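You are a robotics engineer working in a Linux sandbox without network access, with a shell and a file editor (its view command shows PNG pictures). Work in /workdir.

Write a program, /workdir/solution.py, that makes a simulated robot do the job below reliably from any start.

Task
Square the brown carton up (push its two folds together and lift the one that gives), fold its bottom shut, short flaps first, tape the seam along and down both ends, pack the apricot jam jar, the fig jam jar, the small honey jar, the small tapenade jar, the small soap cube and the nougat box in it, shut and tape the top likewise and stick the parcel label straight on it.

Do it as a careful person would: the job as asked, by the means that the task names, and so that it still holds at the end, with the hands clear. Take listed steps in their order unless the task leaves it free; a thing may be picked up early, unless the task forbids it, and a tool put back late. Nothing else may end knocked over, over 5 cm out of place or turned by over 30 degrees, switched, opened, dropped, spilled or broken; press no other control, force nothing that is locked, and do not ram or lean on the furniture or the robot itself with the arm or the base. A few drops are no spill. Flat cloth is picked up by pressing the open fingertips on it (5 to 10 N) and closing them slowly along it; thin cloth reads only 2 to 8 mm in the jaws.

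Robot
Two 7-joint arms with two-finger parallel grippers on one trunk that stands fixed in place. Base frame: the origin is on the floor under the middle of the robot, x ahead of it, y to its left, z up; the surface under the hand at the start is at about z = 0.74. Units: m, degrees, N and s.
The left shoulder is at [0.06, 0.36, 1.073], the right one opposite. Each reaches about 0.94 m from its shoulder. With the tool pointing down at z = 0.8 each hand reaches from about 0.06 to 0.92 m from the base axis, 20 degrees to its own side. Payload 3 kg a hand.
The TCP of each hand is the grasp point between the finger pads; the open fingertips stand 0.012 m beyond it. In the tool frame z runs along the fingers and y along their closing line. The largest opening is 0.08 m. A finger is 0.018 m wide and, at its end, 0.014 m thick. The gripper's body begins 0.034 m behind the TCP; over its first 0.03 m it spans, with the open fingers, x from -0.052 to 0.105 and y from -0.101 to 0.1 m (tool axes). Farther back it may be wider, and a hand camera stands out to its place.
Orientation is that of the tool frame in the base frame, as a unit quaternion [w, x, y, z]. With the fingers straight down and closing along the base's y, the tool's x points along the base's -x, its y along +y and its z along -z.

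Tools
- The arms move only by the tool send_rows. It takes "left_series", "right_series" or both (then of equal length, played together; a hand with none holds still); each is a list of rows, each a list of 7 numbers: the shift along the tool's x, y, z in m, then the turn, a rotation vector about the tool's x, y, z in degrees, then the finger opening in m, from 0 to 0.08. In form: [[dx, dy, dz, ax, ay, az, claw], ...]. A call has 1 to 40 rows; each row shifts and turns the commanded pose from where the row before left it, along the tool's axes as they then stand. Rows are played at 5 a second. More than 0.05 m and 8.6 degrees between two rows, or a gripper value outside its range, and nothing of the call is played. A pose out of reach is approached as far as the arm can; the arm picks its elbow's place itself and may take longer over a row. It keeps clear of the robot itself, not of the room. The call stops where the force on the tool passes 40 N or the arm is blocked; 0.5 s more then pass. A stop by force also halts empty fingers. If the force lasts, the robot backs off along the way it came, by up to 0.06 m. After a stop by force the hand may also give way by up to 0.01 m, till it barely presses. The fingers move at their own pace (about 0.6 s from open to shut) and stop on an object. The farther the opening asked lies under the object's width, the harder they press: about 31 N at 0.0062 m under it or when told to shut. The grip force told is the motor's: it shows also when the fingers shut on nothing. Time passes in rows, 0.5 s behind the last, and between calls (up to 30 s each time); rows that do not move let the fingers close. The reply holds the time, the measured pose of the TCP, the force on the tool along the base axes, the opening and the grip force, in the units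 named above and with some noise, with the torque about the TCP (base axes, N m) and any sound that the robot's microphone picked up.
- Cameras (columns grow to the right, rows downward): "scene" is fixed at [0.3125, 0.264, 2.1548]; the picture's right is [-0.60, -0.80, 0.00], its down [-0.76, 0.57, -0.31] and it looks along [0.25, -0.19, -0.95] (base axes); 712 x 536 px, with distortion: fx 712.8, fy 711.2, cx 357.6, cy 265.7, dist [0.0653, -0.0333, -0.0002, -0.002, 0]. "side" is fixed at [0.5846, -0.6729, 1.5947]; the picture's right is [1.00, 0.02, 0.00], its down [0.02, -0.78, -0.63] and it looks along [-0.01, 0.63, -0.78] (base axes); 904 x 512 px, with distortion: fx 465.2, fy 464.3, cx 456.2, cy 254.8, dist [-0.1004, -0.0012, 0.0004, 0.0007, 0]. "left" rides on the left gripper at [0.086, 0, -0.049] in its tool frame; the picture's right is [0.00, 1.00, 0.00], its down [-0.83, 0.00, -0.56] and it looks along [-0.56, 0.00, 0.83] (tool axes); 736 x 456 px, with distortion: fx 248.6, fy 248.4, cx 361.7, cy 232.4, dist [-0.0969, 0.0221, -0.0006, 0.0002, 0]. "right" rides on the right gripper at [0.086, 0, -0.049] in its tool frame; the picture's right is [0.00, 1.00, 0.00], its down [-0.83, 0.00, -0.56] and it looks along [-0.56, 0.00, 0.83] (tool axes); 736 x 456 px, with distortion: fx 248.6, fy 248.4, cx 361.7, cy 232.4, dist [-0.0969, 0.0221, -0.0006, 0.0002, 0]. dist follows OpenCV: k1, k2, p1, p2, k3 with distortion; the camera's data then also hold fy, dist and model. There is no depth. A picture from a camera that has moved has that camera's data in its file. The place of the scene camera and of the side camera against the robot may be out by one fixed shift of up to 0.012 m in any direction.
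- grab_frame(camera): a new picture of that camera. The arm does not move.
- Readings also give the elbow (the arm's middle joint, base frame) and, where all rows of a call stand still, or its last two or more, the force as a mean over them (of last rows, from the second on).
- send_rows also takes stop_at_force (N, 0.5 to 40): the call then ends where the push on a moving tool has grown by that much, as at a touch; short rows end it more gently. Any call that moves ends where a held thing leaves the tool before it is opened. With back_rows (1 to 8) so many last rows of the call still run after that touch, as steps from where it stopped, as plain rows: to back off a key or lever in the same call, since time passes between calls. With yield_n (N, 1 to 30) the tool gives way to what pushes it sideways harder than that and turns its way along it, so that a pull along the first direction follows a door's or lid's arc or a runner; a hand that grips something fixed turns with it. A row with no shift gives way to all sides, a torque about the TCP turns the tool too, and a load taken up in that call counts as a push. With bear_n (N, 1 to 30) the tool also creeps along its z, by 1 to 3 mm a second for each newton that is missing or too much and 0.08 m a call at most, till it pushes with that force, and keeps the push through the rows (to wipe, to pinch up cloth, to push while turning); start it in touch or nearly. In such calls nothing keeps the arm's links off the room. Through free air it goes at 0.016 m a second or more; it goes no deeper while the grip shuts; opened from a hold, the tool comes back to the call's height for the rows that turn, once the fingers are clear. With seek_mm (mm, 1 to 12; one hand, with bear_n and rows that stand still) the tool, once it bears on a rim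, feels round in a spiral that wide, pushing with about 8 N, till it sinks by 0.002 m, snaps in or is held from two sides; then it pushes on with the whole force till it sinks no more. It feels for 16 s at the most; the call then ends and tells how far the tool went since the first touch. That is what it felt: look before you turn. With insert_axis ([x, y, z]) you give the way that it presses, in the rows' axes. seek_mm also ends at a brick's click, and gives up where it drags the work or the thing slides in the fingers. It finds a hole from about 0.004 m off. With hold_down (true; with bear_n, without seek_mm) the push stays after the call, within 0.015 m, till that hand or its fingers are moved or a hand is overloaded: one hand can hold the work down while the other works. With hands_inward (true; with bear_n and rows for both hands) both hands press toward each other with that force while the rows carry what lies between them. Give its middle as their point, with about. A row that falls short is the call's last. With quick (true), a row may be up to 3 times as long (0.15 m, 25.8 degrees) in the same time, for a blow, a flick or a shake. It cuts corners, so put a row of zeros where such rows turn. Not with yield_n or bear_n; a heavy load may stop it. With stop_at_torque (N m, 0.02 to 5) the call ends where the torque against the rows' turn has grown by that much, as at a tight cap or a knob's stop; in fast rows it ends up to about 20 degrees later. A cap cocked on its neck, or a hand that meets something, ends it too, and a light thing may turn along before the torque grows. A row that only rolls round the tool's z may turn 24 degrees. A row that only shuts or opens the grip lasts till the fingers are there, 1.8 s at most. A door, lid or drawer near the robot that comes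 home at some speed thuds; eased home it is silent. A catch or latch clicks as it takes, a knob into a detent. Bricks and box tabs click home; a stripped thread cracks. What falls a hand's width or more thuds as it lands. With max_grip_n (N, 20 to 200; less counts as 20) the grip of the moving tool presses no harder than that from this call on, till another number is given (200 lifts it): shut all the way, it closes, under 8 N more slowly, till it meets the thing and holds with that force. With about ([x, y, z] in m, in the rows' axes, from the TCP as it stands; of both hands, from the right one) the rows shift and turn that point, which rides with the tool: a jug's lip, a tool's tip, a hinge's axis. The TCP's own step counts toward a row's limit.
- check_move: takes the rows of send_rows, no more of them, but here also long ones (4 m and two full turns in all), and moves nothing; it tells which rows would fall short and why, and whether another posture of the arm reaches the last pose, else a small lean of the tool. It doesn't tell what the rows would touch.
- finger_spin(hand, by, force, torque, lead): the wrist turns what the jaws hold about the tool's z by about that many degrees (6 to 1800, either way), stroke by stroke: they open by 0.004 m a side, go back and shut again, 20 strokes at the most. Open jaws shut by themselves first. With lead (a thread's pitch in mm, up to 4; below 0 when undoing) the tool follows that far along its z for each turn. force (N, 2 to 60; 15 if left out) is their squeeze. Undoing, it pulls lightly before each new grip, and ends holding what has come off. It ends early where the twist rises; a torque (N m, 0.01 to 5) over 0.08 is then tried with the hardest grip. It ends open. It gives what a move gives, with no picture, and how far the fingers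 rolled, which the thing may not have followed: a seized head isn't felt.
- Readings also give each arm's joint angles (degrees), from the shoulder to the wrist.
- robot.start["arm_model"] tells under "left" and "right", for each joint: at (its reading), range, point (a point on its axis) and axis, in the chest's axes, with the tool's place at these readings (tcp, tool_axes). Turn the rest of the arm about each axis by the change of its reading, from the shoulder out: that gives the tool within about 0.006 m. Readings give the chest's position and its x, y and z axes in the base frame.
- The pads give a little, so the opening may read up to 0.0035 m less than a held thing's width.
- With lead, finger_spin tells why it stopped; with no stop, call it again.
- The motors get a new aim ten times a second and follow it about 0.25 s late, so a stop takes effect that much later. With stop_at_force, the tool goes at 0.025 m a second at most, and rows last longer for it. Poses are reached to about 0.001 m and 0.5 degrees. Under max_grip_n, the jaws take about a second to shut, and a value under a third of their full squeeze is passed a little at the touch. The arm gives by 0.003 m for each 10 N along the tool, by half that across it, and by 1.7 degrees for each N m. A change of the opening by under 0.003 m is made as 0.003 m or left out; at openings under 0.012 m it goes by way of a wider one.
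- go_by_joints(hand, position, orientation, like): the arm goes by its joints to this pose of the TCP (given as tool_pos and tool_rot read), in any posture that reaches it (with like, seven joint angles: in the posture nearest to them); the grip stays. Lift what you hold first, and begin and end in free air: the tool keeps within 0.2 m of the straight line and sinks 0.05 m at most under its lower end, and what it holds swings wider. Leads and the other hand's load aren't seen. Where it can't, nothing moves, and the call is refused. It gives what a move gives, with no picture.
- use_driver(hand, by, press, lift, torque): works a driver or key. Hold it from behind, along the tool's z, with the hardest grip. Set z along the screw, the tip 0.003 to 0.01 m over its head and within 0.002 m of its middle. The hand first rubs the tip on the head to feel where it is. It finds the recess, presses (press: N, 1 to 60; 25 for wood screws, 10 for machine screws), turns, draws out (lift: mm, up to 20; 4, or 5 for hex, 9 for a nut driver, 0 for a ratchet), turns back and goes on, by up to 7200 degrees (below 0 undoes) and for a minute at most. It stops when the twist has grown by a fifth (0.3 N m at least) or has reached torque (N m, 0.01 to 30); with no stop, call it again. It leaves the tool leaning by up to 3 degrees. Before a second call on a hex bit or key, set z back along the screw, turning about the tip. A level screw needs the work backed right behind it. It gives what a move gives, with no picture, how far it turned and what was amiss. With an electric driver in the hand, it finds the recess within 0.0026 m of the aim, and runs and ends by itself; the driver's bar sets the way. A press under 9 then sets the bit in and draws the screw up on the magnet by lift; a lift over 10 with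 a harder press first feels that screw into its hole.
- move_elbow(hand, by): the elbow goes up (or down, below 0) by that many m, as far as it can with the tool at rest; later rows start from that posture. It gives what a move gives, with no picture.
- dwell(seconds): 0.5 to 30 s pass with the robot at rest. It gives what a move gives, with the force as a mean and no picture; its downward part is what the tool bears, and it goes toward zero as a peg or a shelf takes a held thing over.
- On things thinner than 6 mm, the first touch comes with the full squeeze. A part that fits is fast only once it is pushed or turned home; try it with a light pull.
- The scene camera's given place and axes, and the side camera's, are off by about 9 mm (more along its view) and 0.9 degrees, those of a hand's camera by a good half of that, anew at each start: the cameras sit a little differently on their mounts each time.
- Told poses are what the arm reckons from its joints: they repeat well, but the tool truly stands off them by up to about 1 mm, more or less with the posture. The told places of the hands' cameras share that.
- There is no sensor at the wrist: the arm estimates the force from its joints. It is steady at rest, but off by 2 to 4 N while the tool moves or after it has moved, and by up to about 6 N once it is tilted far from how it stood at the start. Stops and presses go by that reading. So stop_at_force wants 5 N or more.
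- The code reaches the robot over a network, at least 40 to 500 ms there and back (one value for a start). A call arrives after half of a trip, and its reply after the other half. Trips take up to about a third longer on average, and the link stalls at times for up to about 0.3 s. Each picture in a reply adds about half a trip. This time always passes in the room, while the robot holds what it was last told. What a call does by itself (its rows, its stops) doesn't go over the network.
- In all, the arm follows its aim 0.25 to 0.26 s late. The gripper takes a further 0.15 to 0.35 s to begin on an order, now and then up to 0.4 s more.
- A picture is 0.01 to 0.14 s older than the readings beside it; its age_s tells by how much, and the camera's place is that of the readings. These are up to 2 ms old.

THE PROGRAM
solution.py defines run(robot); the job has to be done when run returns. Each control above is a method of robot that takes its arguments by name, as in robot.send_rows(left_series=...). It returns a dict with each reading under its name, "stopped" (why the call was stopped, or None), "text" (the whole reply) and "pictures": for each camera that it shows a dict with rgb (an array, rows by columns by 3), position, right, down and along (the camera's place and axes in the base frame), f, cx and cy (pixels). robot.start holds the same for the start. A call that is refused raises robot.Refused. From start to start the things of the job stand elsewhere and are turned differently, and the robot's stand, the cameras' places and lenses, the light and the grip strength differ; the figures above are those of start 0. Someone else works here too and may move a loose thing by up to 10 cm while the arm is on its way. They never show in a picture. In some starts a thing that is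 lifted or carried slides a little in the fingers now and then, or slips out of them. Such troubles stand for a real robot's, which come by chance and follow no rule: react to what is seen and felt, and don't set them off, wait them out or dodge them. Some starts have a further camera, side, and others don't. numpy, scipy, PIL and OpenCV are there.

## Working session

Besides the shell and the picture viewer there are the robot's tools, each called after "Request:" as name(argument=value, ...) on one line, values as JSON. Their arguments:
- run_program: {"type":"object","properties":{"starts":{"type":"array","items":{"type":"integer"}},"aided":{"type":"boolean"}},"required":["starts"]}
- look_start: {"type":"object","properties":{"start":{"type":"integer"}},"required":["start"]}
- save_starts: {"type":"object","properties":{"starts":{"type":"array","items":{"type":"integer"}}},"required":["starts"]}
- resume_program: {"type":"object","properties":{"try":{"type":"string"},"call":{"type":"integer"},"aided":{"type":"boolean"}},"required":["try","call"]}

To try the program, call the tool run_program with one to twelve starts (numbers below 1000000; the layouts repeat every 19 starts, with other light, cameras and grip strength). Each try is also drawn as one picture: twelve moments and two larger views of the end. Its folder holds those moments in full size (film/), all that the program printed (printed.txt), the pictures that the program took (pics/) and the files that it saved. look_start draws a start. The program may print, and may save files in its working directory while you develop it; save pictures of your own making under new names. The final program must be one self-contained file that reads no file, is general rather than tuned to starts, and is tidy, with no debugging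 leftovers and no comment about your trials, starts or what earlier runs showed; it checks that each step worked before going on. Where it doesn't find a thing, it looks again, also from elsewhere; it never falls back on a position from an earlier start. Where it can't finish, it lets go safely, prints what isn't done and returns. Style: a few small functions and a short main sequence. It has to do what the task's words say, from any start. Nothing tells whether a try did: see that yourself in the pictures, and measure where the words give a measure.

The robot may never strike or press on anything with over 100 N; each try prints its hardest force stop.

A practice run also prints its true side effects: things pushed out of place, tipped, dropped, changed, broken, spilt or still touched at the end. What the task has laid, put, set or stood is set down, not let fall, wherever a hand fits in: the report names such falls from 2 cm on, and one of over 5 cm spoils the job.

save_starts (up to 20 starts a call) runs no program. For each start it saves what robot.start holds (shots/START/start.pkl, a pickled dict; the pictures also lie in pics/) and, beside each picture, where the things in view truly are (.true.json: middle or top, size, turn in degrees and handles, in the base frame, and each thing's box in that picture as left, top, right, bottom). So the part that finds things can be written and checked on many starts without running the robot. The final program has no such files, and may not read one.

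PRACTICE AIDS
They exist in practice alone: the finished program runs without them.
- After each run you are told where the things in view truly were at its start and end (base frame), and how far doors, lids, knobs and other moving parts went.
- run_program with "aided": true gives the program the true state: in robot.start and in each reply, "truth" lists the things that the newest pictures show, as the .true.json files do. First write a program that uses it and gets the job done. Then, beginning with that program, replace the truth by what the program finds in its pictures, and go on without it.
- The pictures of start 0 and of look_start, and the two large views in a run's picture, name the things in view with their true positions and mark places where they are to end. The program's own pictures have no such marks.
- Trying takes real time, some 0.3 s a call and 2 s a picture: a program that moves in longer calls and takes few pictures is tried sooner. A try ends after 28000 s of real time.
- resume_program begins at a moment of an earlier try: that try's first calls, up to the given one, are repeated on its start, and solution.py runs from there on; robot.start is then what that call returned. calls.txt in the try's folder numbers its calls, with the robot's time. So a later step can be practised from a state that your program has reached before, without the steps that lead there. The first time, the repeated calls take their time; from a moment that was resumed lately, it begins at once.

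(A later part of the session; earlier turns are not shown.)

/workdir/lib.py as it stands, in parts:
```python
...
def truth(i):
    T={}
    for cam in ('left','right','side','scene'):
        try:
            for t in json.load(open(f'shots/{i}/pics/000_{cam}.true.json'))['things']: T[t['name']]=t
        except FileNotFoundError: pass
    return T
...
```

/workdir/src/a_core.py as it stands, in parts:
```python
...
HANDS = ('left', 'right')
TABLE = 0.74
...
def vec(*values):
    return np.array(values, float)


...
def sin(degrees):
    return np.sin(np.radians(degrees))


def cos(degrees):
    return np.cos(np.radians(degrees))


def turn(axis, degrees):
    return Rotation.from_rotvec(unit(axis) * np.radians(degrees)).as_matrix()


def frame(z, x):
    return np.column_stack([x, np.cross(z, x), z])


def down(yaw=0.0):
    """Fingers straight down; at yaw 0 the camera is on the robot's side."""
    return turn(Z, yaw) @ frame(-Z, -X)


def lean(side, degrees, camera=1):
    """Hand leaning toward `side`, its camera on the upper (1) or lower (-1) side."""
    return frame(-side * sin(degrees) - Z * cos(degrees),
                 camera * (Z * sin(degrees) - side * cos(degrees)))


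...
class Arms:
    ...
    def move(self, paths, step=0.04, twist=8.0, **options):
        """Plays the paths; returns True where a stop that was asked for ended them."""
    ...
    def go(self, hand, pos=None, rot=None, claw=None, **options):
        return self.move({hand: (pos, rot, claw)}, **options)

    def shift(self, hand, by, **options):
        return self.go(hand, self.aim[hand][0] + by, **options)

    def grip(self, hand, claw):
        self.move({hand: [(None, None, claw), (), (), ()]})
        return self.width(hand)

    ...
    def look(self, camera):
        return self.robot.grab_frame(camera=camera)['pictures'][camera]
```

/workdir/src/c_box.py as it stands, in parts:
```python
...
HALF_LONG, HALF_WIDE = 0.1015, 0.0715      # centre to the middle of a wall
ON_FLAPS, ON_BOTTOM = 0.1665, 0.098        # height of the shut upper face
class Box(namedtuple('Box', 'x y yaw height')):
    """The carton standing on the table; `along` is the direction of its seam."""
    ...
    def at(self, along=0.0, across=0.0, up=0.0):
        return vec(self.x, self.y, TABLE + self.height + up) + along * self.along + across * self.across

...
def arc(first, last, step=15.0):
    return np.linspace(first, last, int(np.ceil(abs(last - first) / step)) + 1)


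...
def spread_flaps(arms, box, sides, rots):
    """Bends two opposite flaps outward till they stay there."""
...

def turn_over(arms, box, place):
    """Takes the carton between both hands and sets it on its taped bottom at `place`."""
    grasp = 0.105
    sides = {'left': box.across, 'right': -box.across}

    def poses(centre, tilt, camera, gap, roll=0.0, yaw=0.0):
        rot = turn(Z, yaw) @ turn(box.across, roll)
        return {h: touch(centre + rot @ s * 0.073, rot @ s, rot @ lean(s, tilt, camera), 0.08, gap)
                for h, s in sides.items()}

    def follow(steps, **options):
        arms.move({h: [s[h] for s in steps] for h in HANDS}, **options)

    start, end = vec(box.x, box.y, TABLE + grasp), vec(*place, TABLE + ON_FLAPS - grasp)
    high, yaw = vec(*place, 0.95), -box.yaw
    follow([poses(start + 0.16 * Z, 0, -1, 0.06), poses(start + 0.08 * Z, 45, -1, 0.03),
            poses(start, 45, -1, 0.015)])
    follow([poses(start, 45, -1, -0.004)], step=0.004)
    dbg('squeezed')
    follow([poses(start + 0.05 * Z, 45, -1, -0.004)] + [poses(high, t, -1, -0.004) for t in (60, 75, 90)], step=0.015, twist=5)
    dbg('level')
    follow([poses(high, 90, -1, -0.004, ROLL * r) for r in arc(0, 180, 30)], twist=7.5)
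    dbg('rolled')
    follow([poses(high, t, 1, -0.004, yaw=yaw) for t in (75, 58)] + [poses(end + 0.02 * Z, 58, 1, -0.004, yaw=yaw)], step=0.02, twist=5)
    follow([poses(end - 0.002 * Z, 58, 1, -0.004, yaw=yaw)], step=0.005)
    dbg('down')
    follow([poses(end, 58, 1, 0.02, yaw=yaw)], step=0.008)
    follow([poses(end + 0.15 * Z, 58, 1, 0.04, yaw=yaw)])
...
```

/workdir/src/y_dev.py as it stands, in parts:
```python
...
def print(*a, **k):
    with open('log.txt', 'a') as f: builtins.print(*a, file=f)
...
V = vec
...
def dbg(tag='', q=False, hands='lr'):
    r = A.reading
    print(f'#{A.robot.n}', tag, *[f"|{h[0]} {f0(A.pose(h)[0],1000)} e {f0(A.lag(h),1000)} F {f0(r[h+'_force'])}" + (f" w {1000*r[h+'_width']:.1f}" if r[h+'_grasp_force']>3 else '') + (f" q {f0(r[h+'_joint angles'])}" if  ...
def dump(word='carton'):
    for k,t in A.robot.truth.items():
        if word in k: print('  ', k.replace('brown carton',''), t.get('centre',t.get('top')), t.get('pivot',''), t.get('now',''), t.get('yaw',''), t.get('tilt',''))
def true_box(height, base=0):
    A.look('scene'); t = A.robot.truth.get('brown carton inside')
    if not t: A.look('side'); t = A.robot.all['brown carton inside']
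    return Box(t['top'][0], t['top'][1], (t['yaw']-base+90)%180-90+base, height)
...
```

Request:
resume_program(try="023_start13", call=168, aided=true)

```text
start 13: the program ran to its end; ended at 317 s after 32 calls; force stops 0; side effects: pc carton is still touched; pc carton back is still touched; picture: runs/025_start13/film.png
truly, at the start (base frame, m): brown carton middle [0.579, 0.154, 0.741], turned -90.0 degrees; apricot jam jar middle [0.694, 0.478, 0.774], turned -47.0 degrees; brown carton inside top [0.537, 0.154, 0.813], turned -90.0 degrees; fig jam jar middle [0.75, 0.419, 0.774], turned -47.0 degrees; small honey jar middle [0.756, 0.537, 0.774], turned -47.0 degrees; small tapenade jar middle [0.812, 0.477, 0.774], turned -47.0 degrees; small soap cube middle [0.632, 0.42, 0.767], turned -47.0 degrees; nougat box middle [0.688, 0.36, 0.765], turned -47.0 degrees; parcel label middle [0.64, -0.364, 0.815], turned -76.0 degrees; brown carton back top flap middle [0.663, 0.015, 0.75], turned to 0.0 degrees (shut 90.0, open 0.0); brown carton back wall middle [0.58, 0.014, 0.75], turned to 178.0 degrees (shut 90.0, open 0.0); goods tray middle [0.722, 0.449, 0.748], turned -47.0 degrees; green tape gun middle [0.619, -0.202, 0.769], turned -2.0 degrees; brown carton back bottom flap middle [0.497, 0.013, 0.75], turned to 0.0 degrees (shut 90.0, open 0.0); brown carton front top flap middle [0.662, 0.155, 0.741], turned to 0.0 degrees (shut 90.0, open 0.0); brown carton left bottom flap middle [0.499, 0.183, 0.747], turned to 0.0 degrees (shut 90.0, open 0.0)
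truly, at the end (base frame, m): brown carton middle [0.574, 0.127, 0.858], turned 179.0 degrees; apricot jam jar middle [0.694, 0.478, 0.774], turned -47.0 degrees; brown carton inside top [0.573, 0.055, 0.9], turned 179.0 degrees; fig jam jar middle [0.75, 0.419, 0.774], turned -47.0 degrees; small honey jar middle [0.756, 0.537, 0.774], turned -47.0 degrees; small tapenade jar middle [0.812, 0.477, 0.774], turned -47.0 degrees; small soap cube middle [0.632, 0.42, 0.767], turned -47.0 degrees; nougat box middle [0.688, 0.36, 0.765], turned -47.0 degrees; parcel label middle [0.64, -0.364, 0.815], turned -76.0 degrees; brown carton back wall middle [0.571, -0.017, 0.858], turned to 90.3 degrees (shut 90.0, open 0.0); brown carton front bottom flap middle [0.573, 0.091, 0.905], turned to 90.2 degrees (shut 90.0, open 0.0); brown carton back bottom flap middle [0.572, 0.019, 0.905], turned to 90.1 degrees (shut 90.0, open 0.0); brown carton back top flap middle [0.571, -0.016, 0.775], turned to 0.1 degrees (shut 90.0, open 0.0); brown carton front top flap middle [0.574, 0.126, 0.775], turned to 0.9 degrees (shut 90.0, open 0.0); brown carton left bottom flap middle [0.639, 0.054, 0.902], turned to 89.9 degrees (shut 90.0, open 0.0); brown carton right bottom flap middle [0.506, 0.056, 0.902], turned to 89.9 degrees (shut 90.0, open 0.0)
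truly, parts that move: brown carton back top flap turns from 90 (shut) to 0 (open) degrees: 0 at the start, -0.1 to 0.2 on the way, 0.1 at the end; brown carton back wall turns from 90 (shut) to 0 (open) degrees: 178 at the start, 90.2 to 178 on the way, 90.3 at the end; brown carton back bottom flap turns from 90 (shut) to 0 (open) degrees: 0 at the start, 0 to 90.2 on the way, 90.1 at the end; brown carton front top flap turns from 90 (shut) to 0 (open) degrees: 0 at the start, 0 to 2 on the way, 0.9 at the end; brown carton left bottom flap turns from 90 (shut) to 0 (open) degrees: 0 at the start, 0 to 90 on the way, 89.9 at the end; brown carton front bottom flap turns from 90 (shut) to 0 (open) degrees: 90.3 at the start, 90.2 to 90.3 on the way, 90.2 at the end; brown carton right bottom flap turns from 90 (shut) to 0 (open) degrees: 90 at the start, 89.9 to 90 on the way, 89.9 at the end; brown carton right wall turns from 90 (shut) to 0 (open) degrees: 89.8 at the start, 89.8 to 89.8 on the way, 89.8 at the end
```

```bash
cd /workdir && ./L
```

```text
runs/025_start13 08:48:00
#171 ('sq', 0, -.004, .08) |l 575,137,882 e 2,5,-0 F -0,14,1 |r 572,-29,881 e 1,-5,-1 F 0,-14,0 | th 90 BB:90 FB:90 LB:90 RB:90 in 574,55,900 y179 t90
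#174 up |l 575,138,901 e 1,6,-1 F 3,13,-3 |r 572,-29,900 e 1,-5,-2 F -3,-12,-2 | th 90 BB:90 FB:90 LB:90 RB:90 in 573,55,919 y179 t90
#175 dn |l 575,138,882 e 2,6,-0 F 0,14,1 |r 572,-29,881 e 1,-5,-1 F -1,-12,0 | th 90 BB:90 FB:90 LB:90 RB:90 in 574,55,900 y179 t90
#178 ('sq', 10, -.004, .08) |l 574,138,881 e 1,4,-0 F 0,9,-1 |r 571,-29,881 e 1,-3,-1 F 0,-6,-2 | th 90 BB:90 FB:90 LB:90 RB:90 in 573,55,900 y179 t90
#181 up |l 574,138,902 e 1,4,-0 F -1,8,-3 |r 571,-30,901 e 1,-4,-1 F 0,-10,-2 | th 90 BB:90 FB:90 LB:90 RB:90 in 573,54,900 y179 t90
#182 dn |l 574,138,881 e 1,4,-1 F 0,8,2 |r 571,-29,882 e 0,-3,-0 F -1,-6,0 | th 90 BB:90 FB:90 LB:90 RB:90 in 573,55,900 y179 t90
#185 ('sq', 45, -.01, .08) |l 576,142,860 e 3,10,1 F 0,20,-4 |r 573,-33,858 e 3,-9,0 F 0,-19,-1 | th 90 BB:90 FB:90 LB:90 RB:90 in 573,55,900 y179 t90
#188 up |l 576,142,879 e 3,11,0 F 2,20,-4 |r 574,-33,878 e 3,-9,-0 F -0,-20,1 | th 90 BB:90 FB:90 LB:90 RB:90 in 573,55,900 y179 t90
#189 dn |l 576,142,859 e 3,10,1 F 2,21,-2 |r 573,-33,858 e 2,-9,-0 F -0,-20,-1 | th 90 BB:90 FB:90 LB:90 RB:90 in 573,55,900 y179 t90
#192 ('sq', 45, -.004, .0) |l 574,142,859 e 1,4,0 F -0,10,-3 w .0 |r 572,-34,858 e 1,-4,-0 F 1,-6,-1 w .0 | th 90 BB:90 FB:90 LB:90 RB:90 in 573,55,900 y179 t90
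#195 up |l 575,143,878 e 1,5,0 F -0,9,-4 w .0 |r 571,-33,878 e 1,-3,-0 F 0,-9,-0 w .0 | th 90 BB:90 FB:90 LB:90 RB:90 in 573,55,900 y179 t90
#196 dn |l 575,142,859 e 2,4,1 F -0,8,-1 w .0 |r 571,-34,858 e 1,-4,-0 F 0,-9,0 w .0 | th 90 BB:90 FB:90 LB:90 RB:90 in 573,55,900 y179 t90
#200 inward |l 575,142,878 e 1,-1,-0 F 0,10,-4 |r 571,-33,878 e 1,2,-0 F -0,-11,-2 | th 90 BB:90 FB:90 LB:90 RB:90 in 573,55,900 y179 t90
```

```bash
cd /workdir && cat > e.py <<'EOF'
CALL0=168
def experiment(a):
    box=Box(x=0.572, y=0.054, yaw=-1.0, height=0.1665)
    sides = {'left': box.across, 'right': -box.across}
    def poses(z, tilt, camera, gap, claw=0.08):
        return {h: (vec(box.x, box.y, z) + s * (0.082+gap), lean(s, tilt, camera), claw) for h, s in sides.items()}
    def follow(steps, **options):
        a.move({h: [s[h] for s in steps] for h in HANDS}, **options)
    follow([poses(1.0, 0, -1, 0.06)])
    for tilt,cam,z,gap,claw in ((1.5,-1,0.882,-0.004,0.08),(3,-1,0.882,-0.004,0.08),(6,-1,0.882,-0.004,0.08),(-1.5,-1,0.882,-0.004,0.08),(-4,-1,0.882,-0.004,0.08),(-8,-1,0.9,-0.004,0.08),(0,-1,0.882,-0.002,0.02)):
        follow([poses(z, tilt, cam, 0.01,claw)])
        follow([poses(z, tilt, cam, gap,claw)], step=0.004)
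        follow([poses(z+0.02, tilt, cam, gap,claw)]+[poses(z+0.02, tilt, cam, gap,claw)]*10, step=0.02); dbg(('up',tilt,z,gap,claw))
        follow([poses(z, tilt, cam, gap,claw),poses(z, tilt, cam, 0.01,claw)], step=0.005)
    follow([poses(0.95, 0, -1, 0.03),poses(0.85, 45, -1, 0.03),poses(0.85, 45, -1, 0.01)])
    follow([poses(0.85, 45, -1, 0.0025)], step=0.004); dbg('45')
    follow([poses(0.89, 45, -1, 0.0025)], step=0.04); dbg('fast')
EOF
./B
```

```text
(no output)
```

Request:
resume_program(try="023_start13", call=168, aided=true)

```text
start 13: the program ran to its end; ended at 334 s after 32 calls; force stops 0; side effects: pc carton is still touched; pc carton back is still touched; picture: runs/026_start13/film.png
truly, at the start (base frame, m): brown carton middle [0.579, 0.154, 0.741], turned -90.0 degrees; apricot jam jar middle [0.694, 0.478, 0.774], turned -47.0 degrees; brown carton inside top [0.537, 0.154, 0.813], turned -90.0 degrees; fig jam jar middle [0.75, 0.419, 0.774], turned -47.0 degrees; small honey jar middle [0.756, 0.537, 0.774], turned -47.0 degrees; small tapenade jar middle [0.812, 0.477, 0.774], turned -47.0 degrees; small soap cube middle [0.632, 0.42, 0.767], turned -47.0 degrees; nougat box middle [0.688, 0.36, 0.765], turned -47.0 degrees; parcel label middle [0.64, -0.364, 0.815], turned -76.0 degrees; brown carton back top flap middle [0.663, 0.015, 0.75], turned to 0.0 degrees (shut 90.0, open 0.0); brown carton back wall middle [0.58, 0.014, 0.75], turned to 178.0 degrees (shut 90.0, open 0.0); goods tray middle [0.722, 0.449, 0.748], turned -47.0 degrees; green tape gun middle [0.619, -0.202, 0.769], turned -2.0 degrees; brown carton back bottom flap middle [0.497, 0.013, 0.75], turned to 0.0 degrees (shut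 90.0, open 0.0); brown carton front top flap middle [0.662, 0.155, 0.741], turned to 0.0 degrees (shut 90.0, open 0.0); brown carton left bottom flap middle [0.499, 0.183, 0.747], turned to 0.0 degrees (shut 90.0, open 0.0)
truly, at the end (base frame, m): brown carton middle [0.575, 0.126, 0.858], turned 179.0 degrees; apricot jam jar middle [0.694, 0.478, 0.774], turned -47.0 degrees; brown carton inside top [0.574, 0.054, 0.9], turned 179.0 degrees; fig jam jar middle [0.75, 0.419, 0.774], turned -47.0 degrees; small honey jar middle [0.756, 0.537, 0.774], turned -47.0 degrees; small tapenade jar middle [0.812, 0.477, 0.774], turned -47.0 degrees; small soap cube middle [0.632, 0.42, 0.767], turned -47.0 degrees; nougat box middle [0.688, 0.36, 0.765], turned -47.0 degrees; parcel label middle [0.64, -0.364, 0.815], turned -76.0 degrees; brown carton back wall middle [0.573, -0.017, 0.858], turned to 90.3 degrees (shut 90.0, open 0.0); brown carton front bottom flap middle [0.575, 0.09, 0.905], turned to 90.1 degrees (shut 90.0, open 0.0); brown carton back bottom flap middle [0.573, 0.018, 0.905], turned to 90.0 degrees (shut 90.0, open 0.0); brown carton right bottom flap middle [0.508, 0.055, 0.902], turned to 89.8 degrees (shut 90.0, open 0.0); brown carton left bottom flap middle [0.64, 0.053, 0.902], turned to 89.8 degrees (shut 90.0, open 0.0); brown carton back top flap middle [0.573, -0.017, 0.775], turned to 0.5 degrees (shut 90.0, open 0.0); brown carton front top flap middle [0.575, 0.125, 0.775], turned to 1.2 degrees (shut 90.0, open 0.0)
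truly, parts that move: brown carton back top flap turns from 90 (shut) to 0 (open) degrees: 0 at the start, -0.1 to 0.6 on the way, 0.5 at the end; brown carton back wall turns from 90 (shut) to 0 (open) degrees: 178 at the start, 90.2 to 178 on the way, 90.3 at the end; brown carton back bottom flap turns from 90 (shut) to 0 (open) degrees: 0 at the start, 0 to 90.2 on the way, 90 at the end; brown carton front top flap turns from 90 (shut) to 0 (open) degrees: 0 at the start, 0 to 2 on the way, 1.2 at the end; brown carton left bottom flap turns from 90 (shut) to 0 (open) degrees: 0 at the start, 0 to 90 on the way, 89.8 at the end; brown carton front bottom flap turns from 90 (shut) to 0 (open) degrees: 90.3 at the start, 90.1 to 90.3 on the way, 90.1 at the end; brown carton right bottom flap turns from 90 (shut) to 0 (open) degrees: 90 at the start, 89.8 to 90 on the way, 89.8 at the end; brown carton right wall turns from 90 (shut) to 0 (open) degrees: 89.8 at the start, 89.8 to 89.8 on the way, 89.8 at the end
```

```bash
cd /workdir && ./L
```

```text
runs/026_start13 08:51:29
#172 ('up', 1.5, .882, -.004, .08) |l 574,136,902 e 1,5,-0 F 0,11,-3 |r 572,-29,900 e 1,-5,-2 F 0,-10,-2 | th 90 BB:90 FB:90 LB:90 RB:90 in 573,54,919 y179 t90
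#176 ('up', 3, .882, -.004, .08) |l 574,136,901 e 1,4,-1 F 0,10,-3 |r 571,-28,900 e 1,-4,-2 F -1,-10,-2 | th 90 BB:90 FB:90 LB:90 RB:90 in 574,54,919 y179 t90
#180 ('up', 6, .882, -.004, .08) |l 575,137,902 e 1,5,-0 F -1,10,-1 |r 571,-29,900 e 1,-5,-2 F -1,-12,-2 | th 90 BB:90 FB:90 LB:90 RB:90 in 573,54,900 y179 t90
#184 ('up', -1.5, .882, -.004, .08) |l 574,137,900 e 1,5,-2 F 0,13,-3 |r 572,-30,900 e 1,-6,-2 F 0,-13,-2 | th 90 BB:90 FB:90 LB:90 RB:90 in 574,54,919 y179 t90
#188 ('up', -4, .882, -.004, .08) |l 574,139,901 e 1,7,-1 F -0,16,-2 |r 572,-30,900 e 2,-6,-2 F -1,-14,-2 | th 90 BB:90 FB:90 LB:90 RB:90 in 575,55,919 y179 t90
#192 ('up', -8, .9, -.004, .08) |l 574,136,919 e 1,4,-1 F -0,9,-3 |r 571,-30,918 e 1,-6,-2 F -0,-9,-2 | th 90 BB:90 FB:90 LB:90 RB:90 in 575,54,919 y179 t90
#196 ('up', 0, .882, -.002, .02) |l 574,137,901 e 0,3,-1 F -0,7,-2 |r 572,-29,901 e 1,-3,-1 F -0,-7,-2 | th 90 BB:90 FB:90 LB:90 RB:90 in 575,54,920 y179 t90
#199 45 |l 575,142,850 e 2,3,0 F 1,9,-3 |r 572,-34,850 e 1,-3,-0 F -1,-6,-1 | th 90 BB:90 FB:90 LB:90 RB:90 in 574,55,900 y179 t90
#200 fast |l 575,142,890 e 1,3,-1 F 0,8,-3 |r 571,-34,889 e 1,-3,-1 F -1,-6,1 | th 90 BB:90 FB:90 LB:90 RB:90 in 574,54,900 y179 t90
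```

```bash
cd /workdir && python - <<'EOF'
s=open('src/c_box.py').read()
i=s.index('def turn_over')
s=s[:i]+'''def tip_over(arms, box, place):
    """Takes the carton between both hands and stands it on an end, its open side toward the robot."""
    sides = {'left': Y, 'right': -Y}

    def poses(corner, roll, gap, yaw=0.0, depth=0.026):
        rot = turn(Z, yaw) @ turn(Y, roll - 45)
        return {h: (corner + rot @ (s * (0.082 + gap) - depth * Z), rot @ lean(s, -1, -1), 0.024)
                for h, s in sides.items()}

    def follow(steps, **options):
        arms.move({h: [s[h] for s in steps] for h in HANDS}, **options)

    start, end = box.at(-0.103), vec(place[0] + 0.083, place[1], TABLE + 0.206)
    follow([poses(start + 0.12 * Z, 45, 0.05, box.yaw), poses(start + 0.04 * Z, 0, 0.02, box.yaw),
            poses(start, 0, 0.012, box.yaw)])
    follow([poses(start, 0, -0.004, box.yaw)], step=0.004)
    dbg('squeezed',1)
    follow([poses(start + (end - start) * r / 90 * vec(1, 1, 0) + (0.206 * sin(r) + ON_FLAPS * (cos(r) - 1) + 0.02) * Z,
                  r, -0.004, box.yaw * (1 - r / 90)) for r in arc(0, 90)], step=0.02, twist=5)
    dbg('rolled',1)
    follow([poses(end, 90, -0.004), poses(end, 90, 0.015)], step=0.005)
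    follow([poses(end + 0.1 * Z, 45, 0.06)])
    dbg('down')


def stand_up(arms, flap, height, place, yaw=0.0):
    """Pinches the upper flap, whose edge is at `flap`, and stands the carton with that flap on top."""
    level, upright = frame(X, -Y), turn(Z, yaw) @ frame(-Z, -Y)
    grasp, end = flap + 0.025 * X, vec(*place, TABLE + height - 0.025)
    arms.move({'right': [(grasp - 0.06 * X + 0.1 * Z, turn(Y, 45) @ level, 0.05), (grasp - 0.05 * X, level)]})
    arms.go('right', grasp, step=0.015)
    arms.grip('right', 0.0)
    dbg('pinched',1)
    arms.move({'right': [(vec(*grasp[:2], 1.0),), (vec(*(grasp + end)[:2] / 2, 1.03), turn(Y, 45) @ level),
                         (vec(*place, 1.0), upright), (end + 0.03 * Z,)]}, 0.025, 6)
    dbg('above',1)
    arms.go('right', end, step=0.006)
    dbg('set')
    arms.grip('right', 0.03)
    arms.shift('right', 0.08 * Z)
SPREAD=140
'''
open('src/c_box.py','w').write(s)
EOF
cat > e.py <<'EOF'
CALL0=168
def experiment(a):
    box=true_box(ON_FLAPS); print(box)
    tip_over(a, box, (0.58,0.05)); a.look('side'); dump()
    a.go('left',V(0.5,0.3,1.05),down(0))
    stand_up(a, V(0.58+0.083-ON_FLAPS,0.05,TABLE+0.2045), ON_FLAPS, (0.58+HALF_LONG,0.05)); a.look('side')
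    box=true_box(ON_BOTTOM); print(box); dump()
    a.move({'left':(V(0.55,0.2,1.0),down(0)), 'right':(V(0.55,-0.1,1.0),down(0))})
    S={'left':box.across,'right':-box.across}
    spread_flaps(a, box, S, {h:lean(S[h],0,-1) for h in S}); a.look('side')
    box=true_box(ON_BOTTOM); print(box)
    a.move({'left':(V(0.44,0.2,1.0),down(0)), 'right':(V(0.70,-0.1,1.0),down(0))})
    S={'left':-box.along,'right':box.along}
    spread_flaps(a, box, S, {'left':lean(S['left'],12,-1),'right':lean(S['right'],12,1)}); a.look('side')
    box=true_box(ON_BOTTOM); dbg('end',1)
EOF
./B
```

```text
(no output)
```

Request:
resume_program(try="023_start13", call=168, aided=true)

```text
start 13: the program ran to its end; ended at 287 s after 6 calls; force stops 0; side effects: pc carton is still touched; pc carton back is still touched; picture: runs/027_start13/film.png
truly, at the start (base frame, m): brown carton middle [0.579, 0.154, 0.741], turned -90.0 degrees; apricot jam jar middle [0.694, 0.478, 0.774], turned -47.0 degrees; brown carton inside top [0.537, 0.154, 0.813], turned -90.0 degrees; fig jam jar middle [0.75, 0.419, 0.774], turned -47.0 degrees; small honey jar middle [0.756, 0.537, 0.774], turned -47.0 degrees; small tapenade jar middle [0.812, 0.477, 0.774], turned -47.0 degrees; small soap cube middle [0.632, 0.42, 0.767], turned -47.0 degrees; nougat box middle [0.688, 0.36, 0.765], turned -47.0 degrees; parcel label middle [0.64, -0.364, 0.815], turned -76.0 degrees; brown carton back top flap middle [0.663, 0.015, 0.75], turned to 0.0 degrees (shut 90.0, open 0.0); brown carton back wall middle [0.58, 0.014, 0.75], turned to 178.0 degrees (shut 90.0, open 0.0); goods tray middle [0.722, 0.449, 0.748], turned -47.0 degrees; green tape gun middle [0.619, -0.202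, 0.769], turned -2.0 degrees; brown carton back bottom flap middle [0.497, 0.013, 0.75], turned to 0.0 degrees (shut 90.0, open 0.0); brown carton front top flap middle [0.662, 0.155, 0.741], turned to 0.0 degrees (shut 90.0, open 0.0); brown carton left bottom flap middle [0.499, 0.183, 0.747], turned to 0.0 degrees (shut 90.0, open 0.0)
truly, at the end (base frame, m): brown carton middle [0.614, 0.121, 0.869], turned 167.0 degrees; apricot jam jar middle [0.694, 0.478, 0.774], turned -47.0 degrees; brown carton inside top [0.656, 0.049, 0.873], turned 167.0 degrees; fig jam jar middle [0.75, 0.419, 0.774], turned -47.0 degrees; small honey jar middle [0.756, 0.537, 0.774], turned -47.0 degrees; small tapenade jar middle [0.812, 0.477, 0.774], turned -47.0 degrees; small soap cube middle [0.632, 0.42, 0.767], turned -47.0 degrees; nougat box middle [0.688, 0.36, 0.765], turned -47.0 degrees; parcel label middle [0.64, -0.364, 0.815], turned -76.0 degrees; brown carton right bottom flap middle [0.653, 0.05, 0.939], turned to 90.0 degrees (shut 90.0, open 0.0); brown carton right wall middle [0.607, 0.051, 0.971], turned to 89.7 degrees (shut 90.0, open 0.0); brown carton back wall middle [0.614, -0.022, 0.872], turned to 90.3 degrees (shut 90.0, open 0.0); brown carton back bottom flap middle [0.661, 0.013, 0.874], turned to 90.2 degrees (shut 90.0, open 0.0); brown carton front bottom flap middle [0.661, 0.085, 0.873], turned to 90.3 degrees (shut 90.0, open 0.0); brown carton right top flap middle [0.527, 0.052, 0.966], turned to 0.0 degrees (shut 90.0, open 0.0); brown carton back top flap middle [0.531, -0.022, 0.865], turned to -0.1 degrees (shut 90.0, open 0.0)
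truly, parts that move: brown carton back top flap turns from 90 (shut) to 0 (open) degrees: 0 at the start, -0.1 to 0 on the way, -0.1 at the end; brown carton back wall turns from 90 (shut) to 0 (open) degrees: 178 at the start, 90.2 to 178 on the way, 90.3 at the end; brown carton back bottom flap turns from 90 (shut) to 0 (open) degrees: 0 at the start, 0 to 90.2 on the way, 90.2 at the end; brown carton front top flap turns from 90 (shut) to 0 (open) degrees: 0 at the start, 0 to 2 on the way, 2 at the end; brown carton left bottom flap turns from 90 (shut) to 0 (open) degrees: 0 at the start, 0 to 90 on the way, 90 at the end; brown carton front bottom flap turns from 90 (shut) to 0 (open) degrees: 90.3 at the start, 90.3 to 90.3 on the way, 90.3 at the end; brown carton right bottom flap turns from 90 (shut) to 0 (open) degrees: 90 at the start, 90 to 90 on the way, 90 at the end; brown carton right wall turns from 90 (shut) to 0 (open) degrees: 89.8 at the start, 89.7 to 89.8 on the way, 89.7 at the end
```

```bash
cd /workdir && ./L
```

```text
runs/027_start13 08:54:34
Box(x=0.572, y=0.054, yaw=-1.0, height=0.1665)
#171 squeezed |l 489,137,888 e -0,4,-0 F 0,13,0 q -70,-50,100,156,-34,-28,-3 |r 487,-26,888 e 1,-4,0 F 0,-10,1 q 7,16,34,136,-101,37,40 | th 90 BB:90 FB:90 RB:90 in 573,54,900 y179 t90
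 NOTE 172 ['right hand out of reach, approached as far as the arm can: row 24 (row 24: the arm is stretched; short by .004 m and 1.0 degrees)']
FAILED a pose was out of reach
#172 abort |l 639,132,955 e 0,0,0 F -2,10,-1 q -6,57,43,60,-16,111,-57 |r 638,-31,958 e 0,0,0 F 0,-8,-2 q 13,69,36,31,-12,120,-54 | th 90 BB:90 FB:90 RB:90 in 656,49,873 y167 t89
```

```bash
cd /workdir && cat kin.py t.py; python -c "
from lib import *
s=start(13)
for h in ('left','right'):
  m=s['arm_model'][h]
  print(m if h=='right' else '')
"
```

```text
import numpy as np, pickle
from base import *
_m = pickle.load(open('shots/0/start.pkl','rb'))['arm_model']
CH = V(0,0,1.073)
def _rod(a, t):
    K = np.array([[0,-a[2],a[1]],[a[2],0,-a[0]],[-a[1],a[0],0]]); return np.eye(3)+np.sin(t)*K+(1-np.cos(t))*K@K
def fk(h, q):
    m = _m[h]; R = np.eye(3); t = CH.copy(); ax=[]; pt=[]
    for i in range(7):
        a = unit(m['axis'][i]); p = np.array(m['point'][i]); ax.append(R@a); pt.append(R@p+t)
        Ri = _rod(a, np.radians(q[i]-m['at'][i])); t = t + R@(p-Ri@p); R = R@Ri
    return R@np.array(m['tcp'])+t, R@np.array(m['tool_axes']).T, np.array(ax), np.array(pt)
def ik(h, p, R, q0, it=60, centre=0.05):
    lim = np.array(_m[h]['range']); q = np.array(q0, float); mid = lim.mean(1); half=(lim[:,1]-lim[:,0])/2
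    for k in range(it):
        P, Q, ax, pt = fk(h, q)
        e = np.r_[p-P, 0.3*Rot.from_matrix(R@Q.T).as_rotvec()]
        J = np.vstack([np.cross(ax, P-pt).T, 0.3*ax.T])
        Ji = J.T@np.linalg.inv(J@J.T+1e-4*np.eye(6))
        s=(q-mid)/half
        dq = Ji@e + (np.eye(7)-Ji@J)@(-centre*(s**5*4+0.2*s))*(k<it-8)
        dq *= min(1, 0.3/np.abs(dq).max()); q = np.clip(q+np.degrees(dq), lim[:,0], lim[:,1])
    return q, np.linalg.norm(e)
def margin(h,q):
    lim = np.array(_m[h]['range']); return np.minimum(q-lim[:,0], lim[:,1]-q).min()
def postures(h,p,R,n=20):
    lim = np.array(_m[h]['range']); rng=np.random.default_rng(0); out=[]
    for i in range(n):
        q0=rng.uniform(lim[:,0],lim[:,1]); q0[:3]=rng.uniform(-50,50,3)
        q,e=ik(h,p,R,q0,150)
        if e<2e-3 and all(np.abs(q-o).max()>25 for o in out): out.append(q)
    for q in out: print(h, q.round(), 'margin %.0f'%margin(h,q), 'elbow', fk(h,q)[3][3].round(2))
    return out
from kin import *
import builtins, kin
kin.print=print=builtins.print
def track(h, poses, q, n=12):
    p0,R0,_,_=fk(h,q)
    for p,R in poses:
        rv=Rot.from_matrix(R0.T@R).as_rotvec(); worst=999; err=0
        for i in range(1,n+1):
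            q,e=ik(h,p0+(p-p0)*i/n,R0@Rot.from_rotvec(rv*i/n).as_matrix(),q,20); worst=min(worst,margin(h,q)); err=max(err,e)
        print(h,p,q.round(),'margin %.0f err %.3f'%(worst,err),'elbow',fk(h,q)[3][3].round(2)); p0,R0=p,R
    return q
Q={'right':np.array([15,1,1,126,0,53,17.]),'left':np.array([-12,-9,1,138,0,51,-11.])}
if __name__=='__main__':
  for h in ('left','right'):
    for sx in (1,-1):
      for y in (0.1,-0.05):
        print(h,sx,y)
        track(h,[(V(.5,y,1.05),frame(-Z,sx*Y)),(V(.44,y,.88),frame(X,sx*Y)),(V(.49,y,.88),frame(X,sx*Y)),(V(.6,y,1.0),frame(-Z,sx*Y)),(V(.6,y,1.0),frame(-Z,-X))],Q[h])

{'at': [26.03, 25.01, 5.02, 84.16, -2.24, 70.91, 31.33], 'range': [[-164.0, 164.0], [-99.0, 99.0], [-164.0, 164.0], [6.0, 174.0], [-164.0, 164.0], [-33.0, 179.0], [-209.0, 119.0]], 'point': [[0.06, -0.36, 0.0], [0.06, -0.36, 0.0], [0.1801, -0.3014, 0.2864], [0.2438, -0.2622, 0.2516], [0.5785, -0.0623, 0.204], [0.5785, -0.0623, 0.204], [0.6537, -0.0165, 0.0971]], 'axis': [[0.0, 0.0, 1.0], [-0.4389, 0.8985, 0.0], [0.3799, 0.1856, 0.9062], [-0.5085, 0.8603, 0.037], [0.8074, 0.4913, -0.3268], [-0.5198, 0.8543, 0.0001], [0.0002, 0.0003, -1.0]], 'slides': [False, False, False, False, False, False, False], 'tcp': [0.6537, -0.0165, -0.0029], 'tool_axes': [[-1.0, 0.0001, -0.0002], [0.0001, 1.0, 0.0003], [0.0002, 0.0003, -1.0]]}
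```

```bash
cd /workdir && python -c "
from lib import *
for i in range(19):
  T=truth(i); s=start(i)
  g=lambda n,k='centre': np.round(T[n][k][:2],3) if n in T else None
  print(i,'cart',g('brown carton'),T['brown carton']['yaw'],'tray',g('goods tray'),T['goods tray']['yaw'],'gun',g('green tape gun'),T['green tape gun']['yaw'],'lab',g('parcel label'),T['parcel label']['yaw'],list(s['pictures']), s['chest position'][2])
print(T.keys())
"
```

```text
Traceback (most recent call last):
  File "<string>", line 6, in <module>
    print(i,'cart',g('brown carton'),T['brown carton']['yaw'],'tray',g('goods tray'),T['goods tray']['yaw'],'gun',g('green tape gun'),T['green tape gun']['yaw'],'lab',g('parcel label'),T['parcel label']['yaw'],list(s['pictures']), s['chest position'][2])
                                                                                     ~^^^^^^^^^^^^^^
KeyError: 'goods tray'
```

```bash
cd /workdir && python -c "
from lib import *
for i in range(19):
  T=truth(i); s=start(i)
  g=lambda n,k='centre': '%.2f,%.2f,%d'%(*T[n][k][:2],T[n]['yaw']) if n in T else None
  print(i,'cart',g('brown carton'),'tray',g('goods tray'),'fig',g('fig jam jar'),'gun',g('green tape gun'),'lab',g('parcel label'),len(s['pictures']), s['chest position'][2], np.round(s['left_tool_pos'],2),np.round(s['right_tool_pos'],2))
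print(T.keys())
"; cat t2.py; ls v | head -50
```

```text
0 cart 0.55,0.06,-55 tray None fig 0.68,0.30,-134 gun None lab 0.62,-0.45,-99 4 1.073 [0.41 0.36 1.05] [ 0.48 -0.04  0.98]
1 cart 0.62,-0.02,-71 tray None fig 0.78,0.19,-89 gun 0.66,-0.32,1 lab 0.74,-0.51,-87 4 1.073 [0.47 0.29 1.  ] [ 0.64 -0.22  1.03]
2 cart 0.61,0.09,-81 tray None fig 0.71,0.37,-174 gun None lab 0.71,-0.40,-87 4 1.073 [0.42 0.36 1.04] [ 0.55 -0.02  1.03]
3 cart 0.67,-0.04,-123 tray None fig 0.58,0.26,-179 gun None lab 0.69,-0.51,-92 4 1.0732 [0.55 0.32 1.07] [ 0.57 -0.14  1.03]
4 cart 0.65,0.03,-119 tray 0.74,0.33,93 fig 0.74,0.37,93 gun 0.67,-0.34,-4 lab 0.67,-0.51,-89 4 1.0729 [0.52 0.33 0.98] [ 0.62 -0.19  1.06]
5 cart 0.61,0.11,-69 tray None fig 0.79,0.45,91 gun None lab 0.73,-0.41,-88 4 1.073 [0.45 0.4  1.  ] [ 0.41 -0.06  1.06]
6 cart 0.56,-0.10,-71 tray 0.71,0.19,12 fig 0.75,0.20,12 gun None lab 0.65,-0.57,-73 4 1.0731 [0.51 0.18 1.01] [ 0.48 -0.22  1.09]
7 cart 0.63,0.04,-103 tray None fig 0.79,0.31,-22 gun None lab 0.71,-0.51,-90 4 1.073 [0.31 0.7  1.06] [ 0.48 -0.08  1.01]
8 cart None tray 0.62,0.43,-106 fig 0.61,0.39,-106 gun 0.64,-0.24,4 lab 0.69,-0.40,-97 4 1.073 [0.51 0.44 1.01] [ 0.48 -0.05  1.04]
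9 cart 0.59,0.04,-69 tray 0.61,0.36,69 fig 0.62,0.40,69 gun None lab 0.61,-0.46,-83 4 1.0729 [0.49 0.35 1.07] [ 0.48 -0.08  1.02]
10 cart 0.61,0.09,-99 tray 0.71,0.38,-137 fig 0.68,0.35,-137 gun None lab 0.64,-0.41,-82 4 1.0731 [0.55 0.41 1.02] [ 0.48 -0.05  1.01]
11 cart 0.61,0.07,-16 tray None fig 0.75,0.30,-108 gun 0.65,-0.30,0 lab 0.67,-0.52,-78 4 1.073 [0.52 0.35 1.02] [ 0.58 -0.17  1.03]
12 cart 0.57,-0.00,-95 tray 0.70,0.22,-100 fig 0.69,0.18,-100 gun 0.58,-0.33,-2 lab 0.64,-0.51,-83 4 1.073 [0.54 0.34 1.05] [ 0.67 -0.2   1.09]
13 cart 0.58,0.15,-90 tray 0.72,0.45,-47 fig 0.75,0.42,-47 gun 0.62,-0.20,-2 lab 0.64,-0.36,-76 4 1.073 [0.52 0.45 1.01] [ 0.65 -0.02  1.07]
14 cart 0.61,0.14,-80 tray None fig 0.67,0.41,-166 gun 0.65,-0.18,-10 lab 0.71,-0.36,-107 4 1.073 [0.44 0.48 1.01] [ 0.66 -0.02  1.08]
15 cart 0.65,0.18,-103 tray 0.59,0.45,-86 fig 0.60,0.41,-86 gun 0.60,-0.17,11 lab 0.60,-0.36,-86 4 1.0731 [0.4  0.46 1.01] [0.61 0.03 1.05]
16 cart 0.63,0.03,-82 tray None fig 0.57,0.34,172 gun 0.62,-0.28,-3 lab 0.60,-0.46,-100 4 1.0732 [0.5  0.36 1.05] [ 0.57 -0.13  1.  ]
17 cart 0.63,0.06,-64 tray None fig 0.65,0.35,71 gun 0.67,-0.25,-4 lab 0.66,-0.42,-75 4 1.073 [0.54 0.34 1.07] [ 0.61 -0.16  1.  ]
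18 cart 0.61,-0.06,-89 tray 0.67,0.20,-134 fig 0.64,0.17,-134 gun 0.59,-0.38,8 lab 0.66,-0.56,-84 4 1.0729 [0.54 0.25 1.02] [ 0.51 -0.19  1.07]
dict_keys(['brown carton', 'apricot jam jar', 'brown carton inside', 'fig jam jar', 'small honey jar', 'small tapenade jar', 'small soap cube', 'nougat box', 'parcel label', 'goods tray', 'brown carton back bottom flap', 'brown carton right bottom flap', 'brown carton back wall', 'brown carton front bottom flap', 'brown carton left bottom flap', 'green tape gun'])
from lib import *
S=260
def px(p): return (int((0.7-p[1])*S), int((0.95-p[0])*S))
def rect(im,c,yaw,sx,sy,col):
    u=np.array([np.cos(np.radians(yaw)),np.sin(np.radians(yaw))]); v=np.array([-u[1],u[0]])
    cv2.polylines(im,[np.array([px(np.array(c[:2])+a*u*sx/2+b*v*sy/2) for a,b in((1,1),(1,-1),(-1,-1),(-1,1))])],True,col,1)
ims=[]
for i in range(19):
    T=truth(i); im=np.full((int(0.65*S),int(1.35*S),3),255,np.uint8)
    cv2.line(im,px((0,0)),px((1,0)),(200,200,200)); cv2.line(im,px((0.57,1)),px((0.57,-1)),(200,200,200))
    s=str(i)
    if 'brown carton' in T:
        c=T['brown carton']; y=c['yaw']; u=np.array([np.cos(np.radians(y)),np.sin(np.radians(y))]); m=np.array(c['centre'][:2])+0.07*u
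        rect(im,m,y,0.34,0.235,(0,80,160)); s+=' %.2f %.2f %d'%(*m,y)
    for k,t in T.items():
        if 'size' in t and 'centre' in t and 'carton' not in k: rect(im,t['centre'],t['yaw'],*t['size'][:2],(0,140,0) if 'gun' in k else (0,0,0))
        if 'leaflet' in k: rect(im,t['centre'],t['yaw'],*t['size'][:2],(200,0,0))
    cv2.putText(im,s,(3,160),0,0.45,(0,0,255),1); cv2.rectangle(im,(0,0),im.shape[1::-1],(0,0,0)); ims.append(im)
cv2.imwrite('v/a.png',grid(ims,4))
a.png
b.png
m0.png
m12.png
m18.png
m6.png
```

```bash
cd /workdir && cat runs/011*/log.txt | cut -c1-150; cat runs/020*/log.txt | cut -c1-200; sed -n '/^def main/,$p' runs/020*/solution.py
```

```text
air |l 580,262,774 e 1,8,1 F -1,16,-1 |r 580,-92,772 e 1,-6,-1 F -0,-14,-0 | th 16  [0.58, 0.154, 0.752] -90.0 6
20 |l 580,261,754 e 1,4,1 F -0,11,1 |r 580,-86,797 e 1,-4,1 F -0,-9,1 | th 23  [0.579, 0.153, 0.741] -90.0 0
30 |l 580,261,754 e 1,2,1 F 0,5,-0 |r 580,-76,820 e 1,-2,-0 F -0,-5,1 | th 32  [0.579, 0.152, 0.741] -90.0 0
45 |l 579,261,753 e 0,2,0 F 0,4,-1 |r 579,-52,851 e -0,-1,0 F -1,-2,0 | th 48  [0.579, 0.151, 0.741] -90.0 0
shift |l 580,183,756 e 1,1,1 F -1,5,-2 |r 579,-132,852 e -0,-1,1 F 0,-3,0 | th 50  [0.579, 0.071, 0.744] -90.0 2
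55 |l 579,183,756 e 0,-0,1 F 0,2,-1 |r 579,-114,866 e 0,-1,1 F -1,-2,-2 | th 59  [0.579, 0.071, 0.744] -90.0 1
65 |l 580,184,756 e 1,1,1 F -0,3,-1 |r 579,-93,878 e 0,-1,2 F 2,-2,3 | th 68  [0.579, 0.071, 0.743] -90.0 1
75 |l 580,194,758 e 1,1,3 F -2,4,3 |r 579,-71,885 e 0,-2,3 F -1,-5,8 | th 76  [0.579, 0.072, 0.741] -90.0 0
85 |l 580,207,758 e 1,2,3 F 1,6,1 |r 580,-45,890 e 1,-1,5 F -2,-4,11 | th 86  [0.579, 0.072, 0.741] -90.0 0
95 |l 581,219,757 e 2,3,2 F -2,9,1 |r 580,-20,889 e 1,-0,5 F 1,-2,10 | th 97  [0.58, 0.071, 0.741] -90.0 0
102 |l 580,225,756 e 1,1,1 F -1,5,-2 |r 579,-3,884 e 0,-0,2 F -0,-2,3 | th 109  [0.579, 0.062, 0.743] -90.0 1
 |l 579,404,976 e 0,0,1 F -0,-1,-2 |r 579,-3,882 e -0,0,1 F 1,2,0 | th 109  [0.579, 0.062, 0.741] -90.0 0
110 |r 578,15,878 e -0,-0,0 F -0,2,-0 | th 114  [0.579, 0.069, 0.741] -90.0 0
130 |r 578,58,856 e -0,-0,1 F 0,2,1 | th 128  [0.581, 0.083, 0.741] -90.0 0
STOPPED stopped in row 1 (right hand): the force on the tool passed its limit at 43 N (the reading
150 |r 584,90,842 e 0,0,0 F -2,4,4 | th 135  [0.585, 0.11, 0.741] -91.0 0
140 |r 579,75,843 e 0,1,2 F 2,6,5 | th 135  [0.58, 0.096, 0.741] -91.0 0
130 |r 579,55,858 e 0,-1,-0 F 1,4,-1 | th 127  [0.579, 0.09, 0.741] -91.0 0
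120 |r 579,35,872 e 0,-0,-0 F 0,2,-0 | th 116  [0.579, 0.09, 0.741] -91.0 0
110 |r 579,12,882 e 0,-1,-0 F -0,2,0 | th 105  [0.579, 0.09, 0.741] -91.0 0
100 |r 579,-11,888 e 0,-1,-0 F -0,2,-2 | th 94  [0.579, 0.09, 0.741] -91.0 0
90 |r 579,-35,891 e 0,-0,-0 F 2,3,0 | th 89  [0.579, 0.09, 0.741] -91.0 0
80 |r 579,-60,890 e 0,-0,1 F 0,3,-2 | th 89  [0.579, 0.09, 0.741] -91.0 0
 |l 579,403,976 e 0,-1,1 F -0,-0,-3 |r 579,-89,940 e 0,0,1 F -1,1,0 | th 89  [0.579, 0.09, 0.741] -91.0 0
 |l 579,403,976 e 0,-1,1 F -0,0,-2 |r 579,-89,940 e 0,0,1 F -2,1,0 | th 89  [0.579, 0.09, 0.741] -91.0 0
#102 above |l 585,47,1010 e 0,1,0 F -0,2,-1 q -14,14,44,118,12,43,110 |r 580,-90,970 e -0,0,0 F -0,2,1 q -0,18,12,125,87,68,39 | th 87 LB:55 RB:54 [0.588, 0.122, 0.858] 180.0 90
#103 0.04 |l 585,46,960 e 0,-0,0 F 0,0,0 |r 581,-90,970 e -0,0,0 F 1,1,0 | th 87 LB:55 RB:54 [0.588, 0.122, 0.858] 180.0 90
#104 0.02 |l 585,46,940 e 0,0,1 F 0,-1,2 |r 581,-90,970 e -0,0,0 F 0,0,0 | th 87 LB:67 RB:72 [0.58, 0.123, 0.858] 180.0 90
#105 0.005 |l 585,46,926 e 1,-1,2 F 1,-0,3 |r 581,-90,970 e -0,0,0 F 0,0,0 | th 87 LB:81 RB:84 [0.577, 0.122, 0.858] 180.0 90
#106 -0.003 |l 586,45,918 e 1,-1,2 F 1,-0,4 |r 581,-90,970 e -0,0,0 F 0,0,0 | th 87 FB:-1 LB:90 RB:90 [0.577, 0.122, 0.858] 180.0 90
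#109 5 |l 585,46,918 e 1,-1,1 F 1,0,4 |r 539,-31,973 e -0,-1,1 F 0,-1,2 | th 87 BB:4 FB:-2 LB:90 RB:90 [0.577, 0.123, 0.858] 180.0 90
#110 15 |l 585,46,918 e 1,-0,1 F 0,1,4 |r 539,-19,971 e -0,-1,1 F 3,-4,3 | th 88 BB:11 FB:-2 LB:90 RB:90 [0.577, 0.126, 0.858] 178.0 90
#111 30 |l 585,47,918 e 1,1,1 F 0,2,4 |r 539,-5,967 e -0,-1,2 F 2,-5,5 | th 88 BB:23 FB:-2 LB:90 RB:90 [0.577, 0.127, 0.858] 178.0 90
#112 45 |l 585,46,918 e 1,0,1 F 0,2,4 |r 539,7,959 e -0,-1,2 F 5,-3,4 | th 88 BB:39 FB:-2 LB:90 RB:90 [0.577, 0.127, 0.858] 178.0 90
#113 55 |l 585,46,917 e 1,-0,1 F 0,1,4 |r 539,14,952 e -0,-0,2 F 3,-1,5 | th 88 BB:50 FB:-2 LB:90 RB:90 [0.577, 0.127, 0.858] 178.0 90
#114 65 |l 586,47,916 e 1,1,0 F 1,3,0 |r 539,18,946 e -0,-1,4 F 0,-4,11 | th 88 BB:58 FB:-2 LB:91 RB:92 [0.577, 0.127, 0.858] 178.0 90
#116 out |l 585,80,1010 e 1,0,0 F -1,-1,-4 |r 539,19,943 e -0,0,2 F 2,-2,5 | th 88 BB:60 FB:-1 LB:87 RB:88 [0.577, 0.129, 0.858] 178.0 90
#118 75 |l 584,220,1025 e -0,-0,-0 F 1,1,-3 |r 539,23,934 e -1,0,2 F 0,-0,6 | th 88 BB:60 FB:-1 LB:87 RB:88 [0.579, 0.147, 0.858] 177.0 90
#119 90 |l 584,220,1025 e -1,-0,-0 F 1,1,-3 |r 539,26,925 e -0,1,6 F -1,-2,17 | th 88 BB:59 BT:-3 FB:-1 LB:87 RB:89 [0.581, 0.166, 0.858] 176.0 90
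#120 96 |l 584,221,1025 e -1,0,-0 F 1,1,-3 |r 540,27,922 e 0,2,10 F 0,-0,23 | th 88 BB:58 BT:-4 FB:-1 LB:86 RB:89 [0.581, 0.171, 0.858] 176.0 90
#121 80 |l 584,221,1025 e -0,0,-0 F 1,1,-3 |r 538,24,928 e -1,0,-0 F 2,-0,-1 | th 88 BB:31 BT:-1 FB:-1 LB:81 RB:87 [0.581, 0.172, 0.858] 176.0 90
#122 60 |l 584,220,1025 e -0,-0,-0 F 1,1,-3 |r 539,17,945 e -1,-0,-1 F -0,1,-1 | th 88 BB:31 BT:-1 FB:-1 LB:81 RB:87 [0.581, 0.172, 0.858] 176.0 90
#123 45 |l 584,220,1025 e -0,-0,-0 F 2,1,-3 |r 538,8,956 e -1,0,-1 F 2,-1,0 | th 88 BB:31 BT:-1 FB:-1 LB:81 RB:87 [0.581, 0.172, 0.858] 176.0 90
#124 30 |l 584,220,1025 e -0,-0,-0 F 2,1,-3 |r 539,-4,964 e -0,-0,-1 F 0,-1,0 | th 88 BB:31 BT:-1 FB:-1 LB:81 RB:87 [0.581, 0.172, 0.858] 176.0 90
#125 15 |l 584,221,1025 e -0,0,-0 F 2,1,-3 |r 539,-18,969 e -0,-0,-1 F 2,-0,-2 | th 88 BB:31 BT:-1 FB:-1 LB:81 RB:87 [0.581, 0.172, 0.858] 176.0 90
#126  |l 584,221,1025 e -0,0,-0 F 2,1,-3 |r 539,-18,969 e -0,-0,-1 F 2,-0,-2 | th 88 BB:31 BT:-1 FB:-1 LB:81 RB:87 [0.581, 0.172, 0.858] 176.0 90
def main(robot):
    b = Bot(robot); b.claw={'left':0.06,'right':0.06}
    c=V(0.5845,0.0505,0.905)
    Rh=lean(Y,20); Rp=lean(-Y,75)
    b.go('left', c+V(0,0.1,0.14), c=0.08)
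    hold=lambda z:(tip_on(c+z*Z,Z,Rh,0.08),Rh)
    b.move(left=hold(0.09)); b.show('above',1)
    for z in (0.04,0.02,0.005,-0.003):
        b.move(left=[hold(z),()],v=0.005); b.show(z)
    b.look('side')
    def P(a,gap=0):
        return (tip_on(*flap_pt(c+V(-0.045,-0.0715,0),-Y,a,0.055), Rp, 0.02, gap), Rp, 0.02)
    b.move(right=P(0,0.015))
    for a in (5,15,30,45,55,65):
        b.move(right=[P(a),()],v=0.005); b.show(a)
    b.look('side')
    b.go('left', b.aim['left'][0]-0.1*Rh[:,2], v=0.01); b.show('out')
    b.go('left', c+V(0,0.17,0.12), lean(Y,60))
    for a in (75,90,96,80,60,45,30,15):
        b.move(right=[P(a),()],v=0.005); b.show(a)
    b.take(robot.dwell(seconds=5)); b.show(); b.look('side')
```

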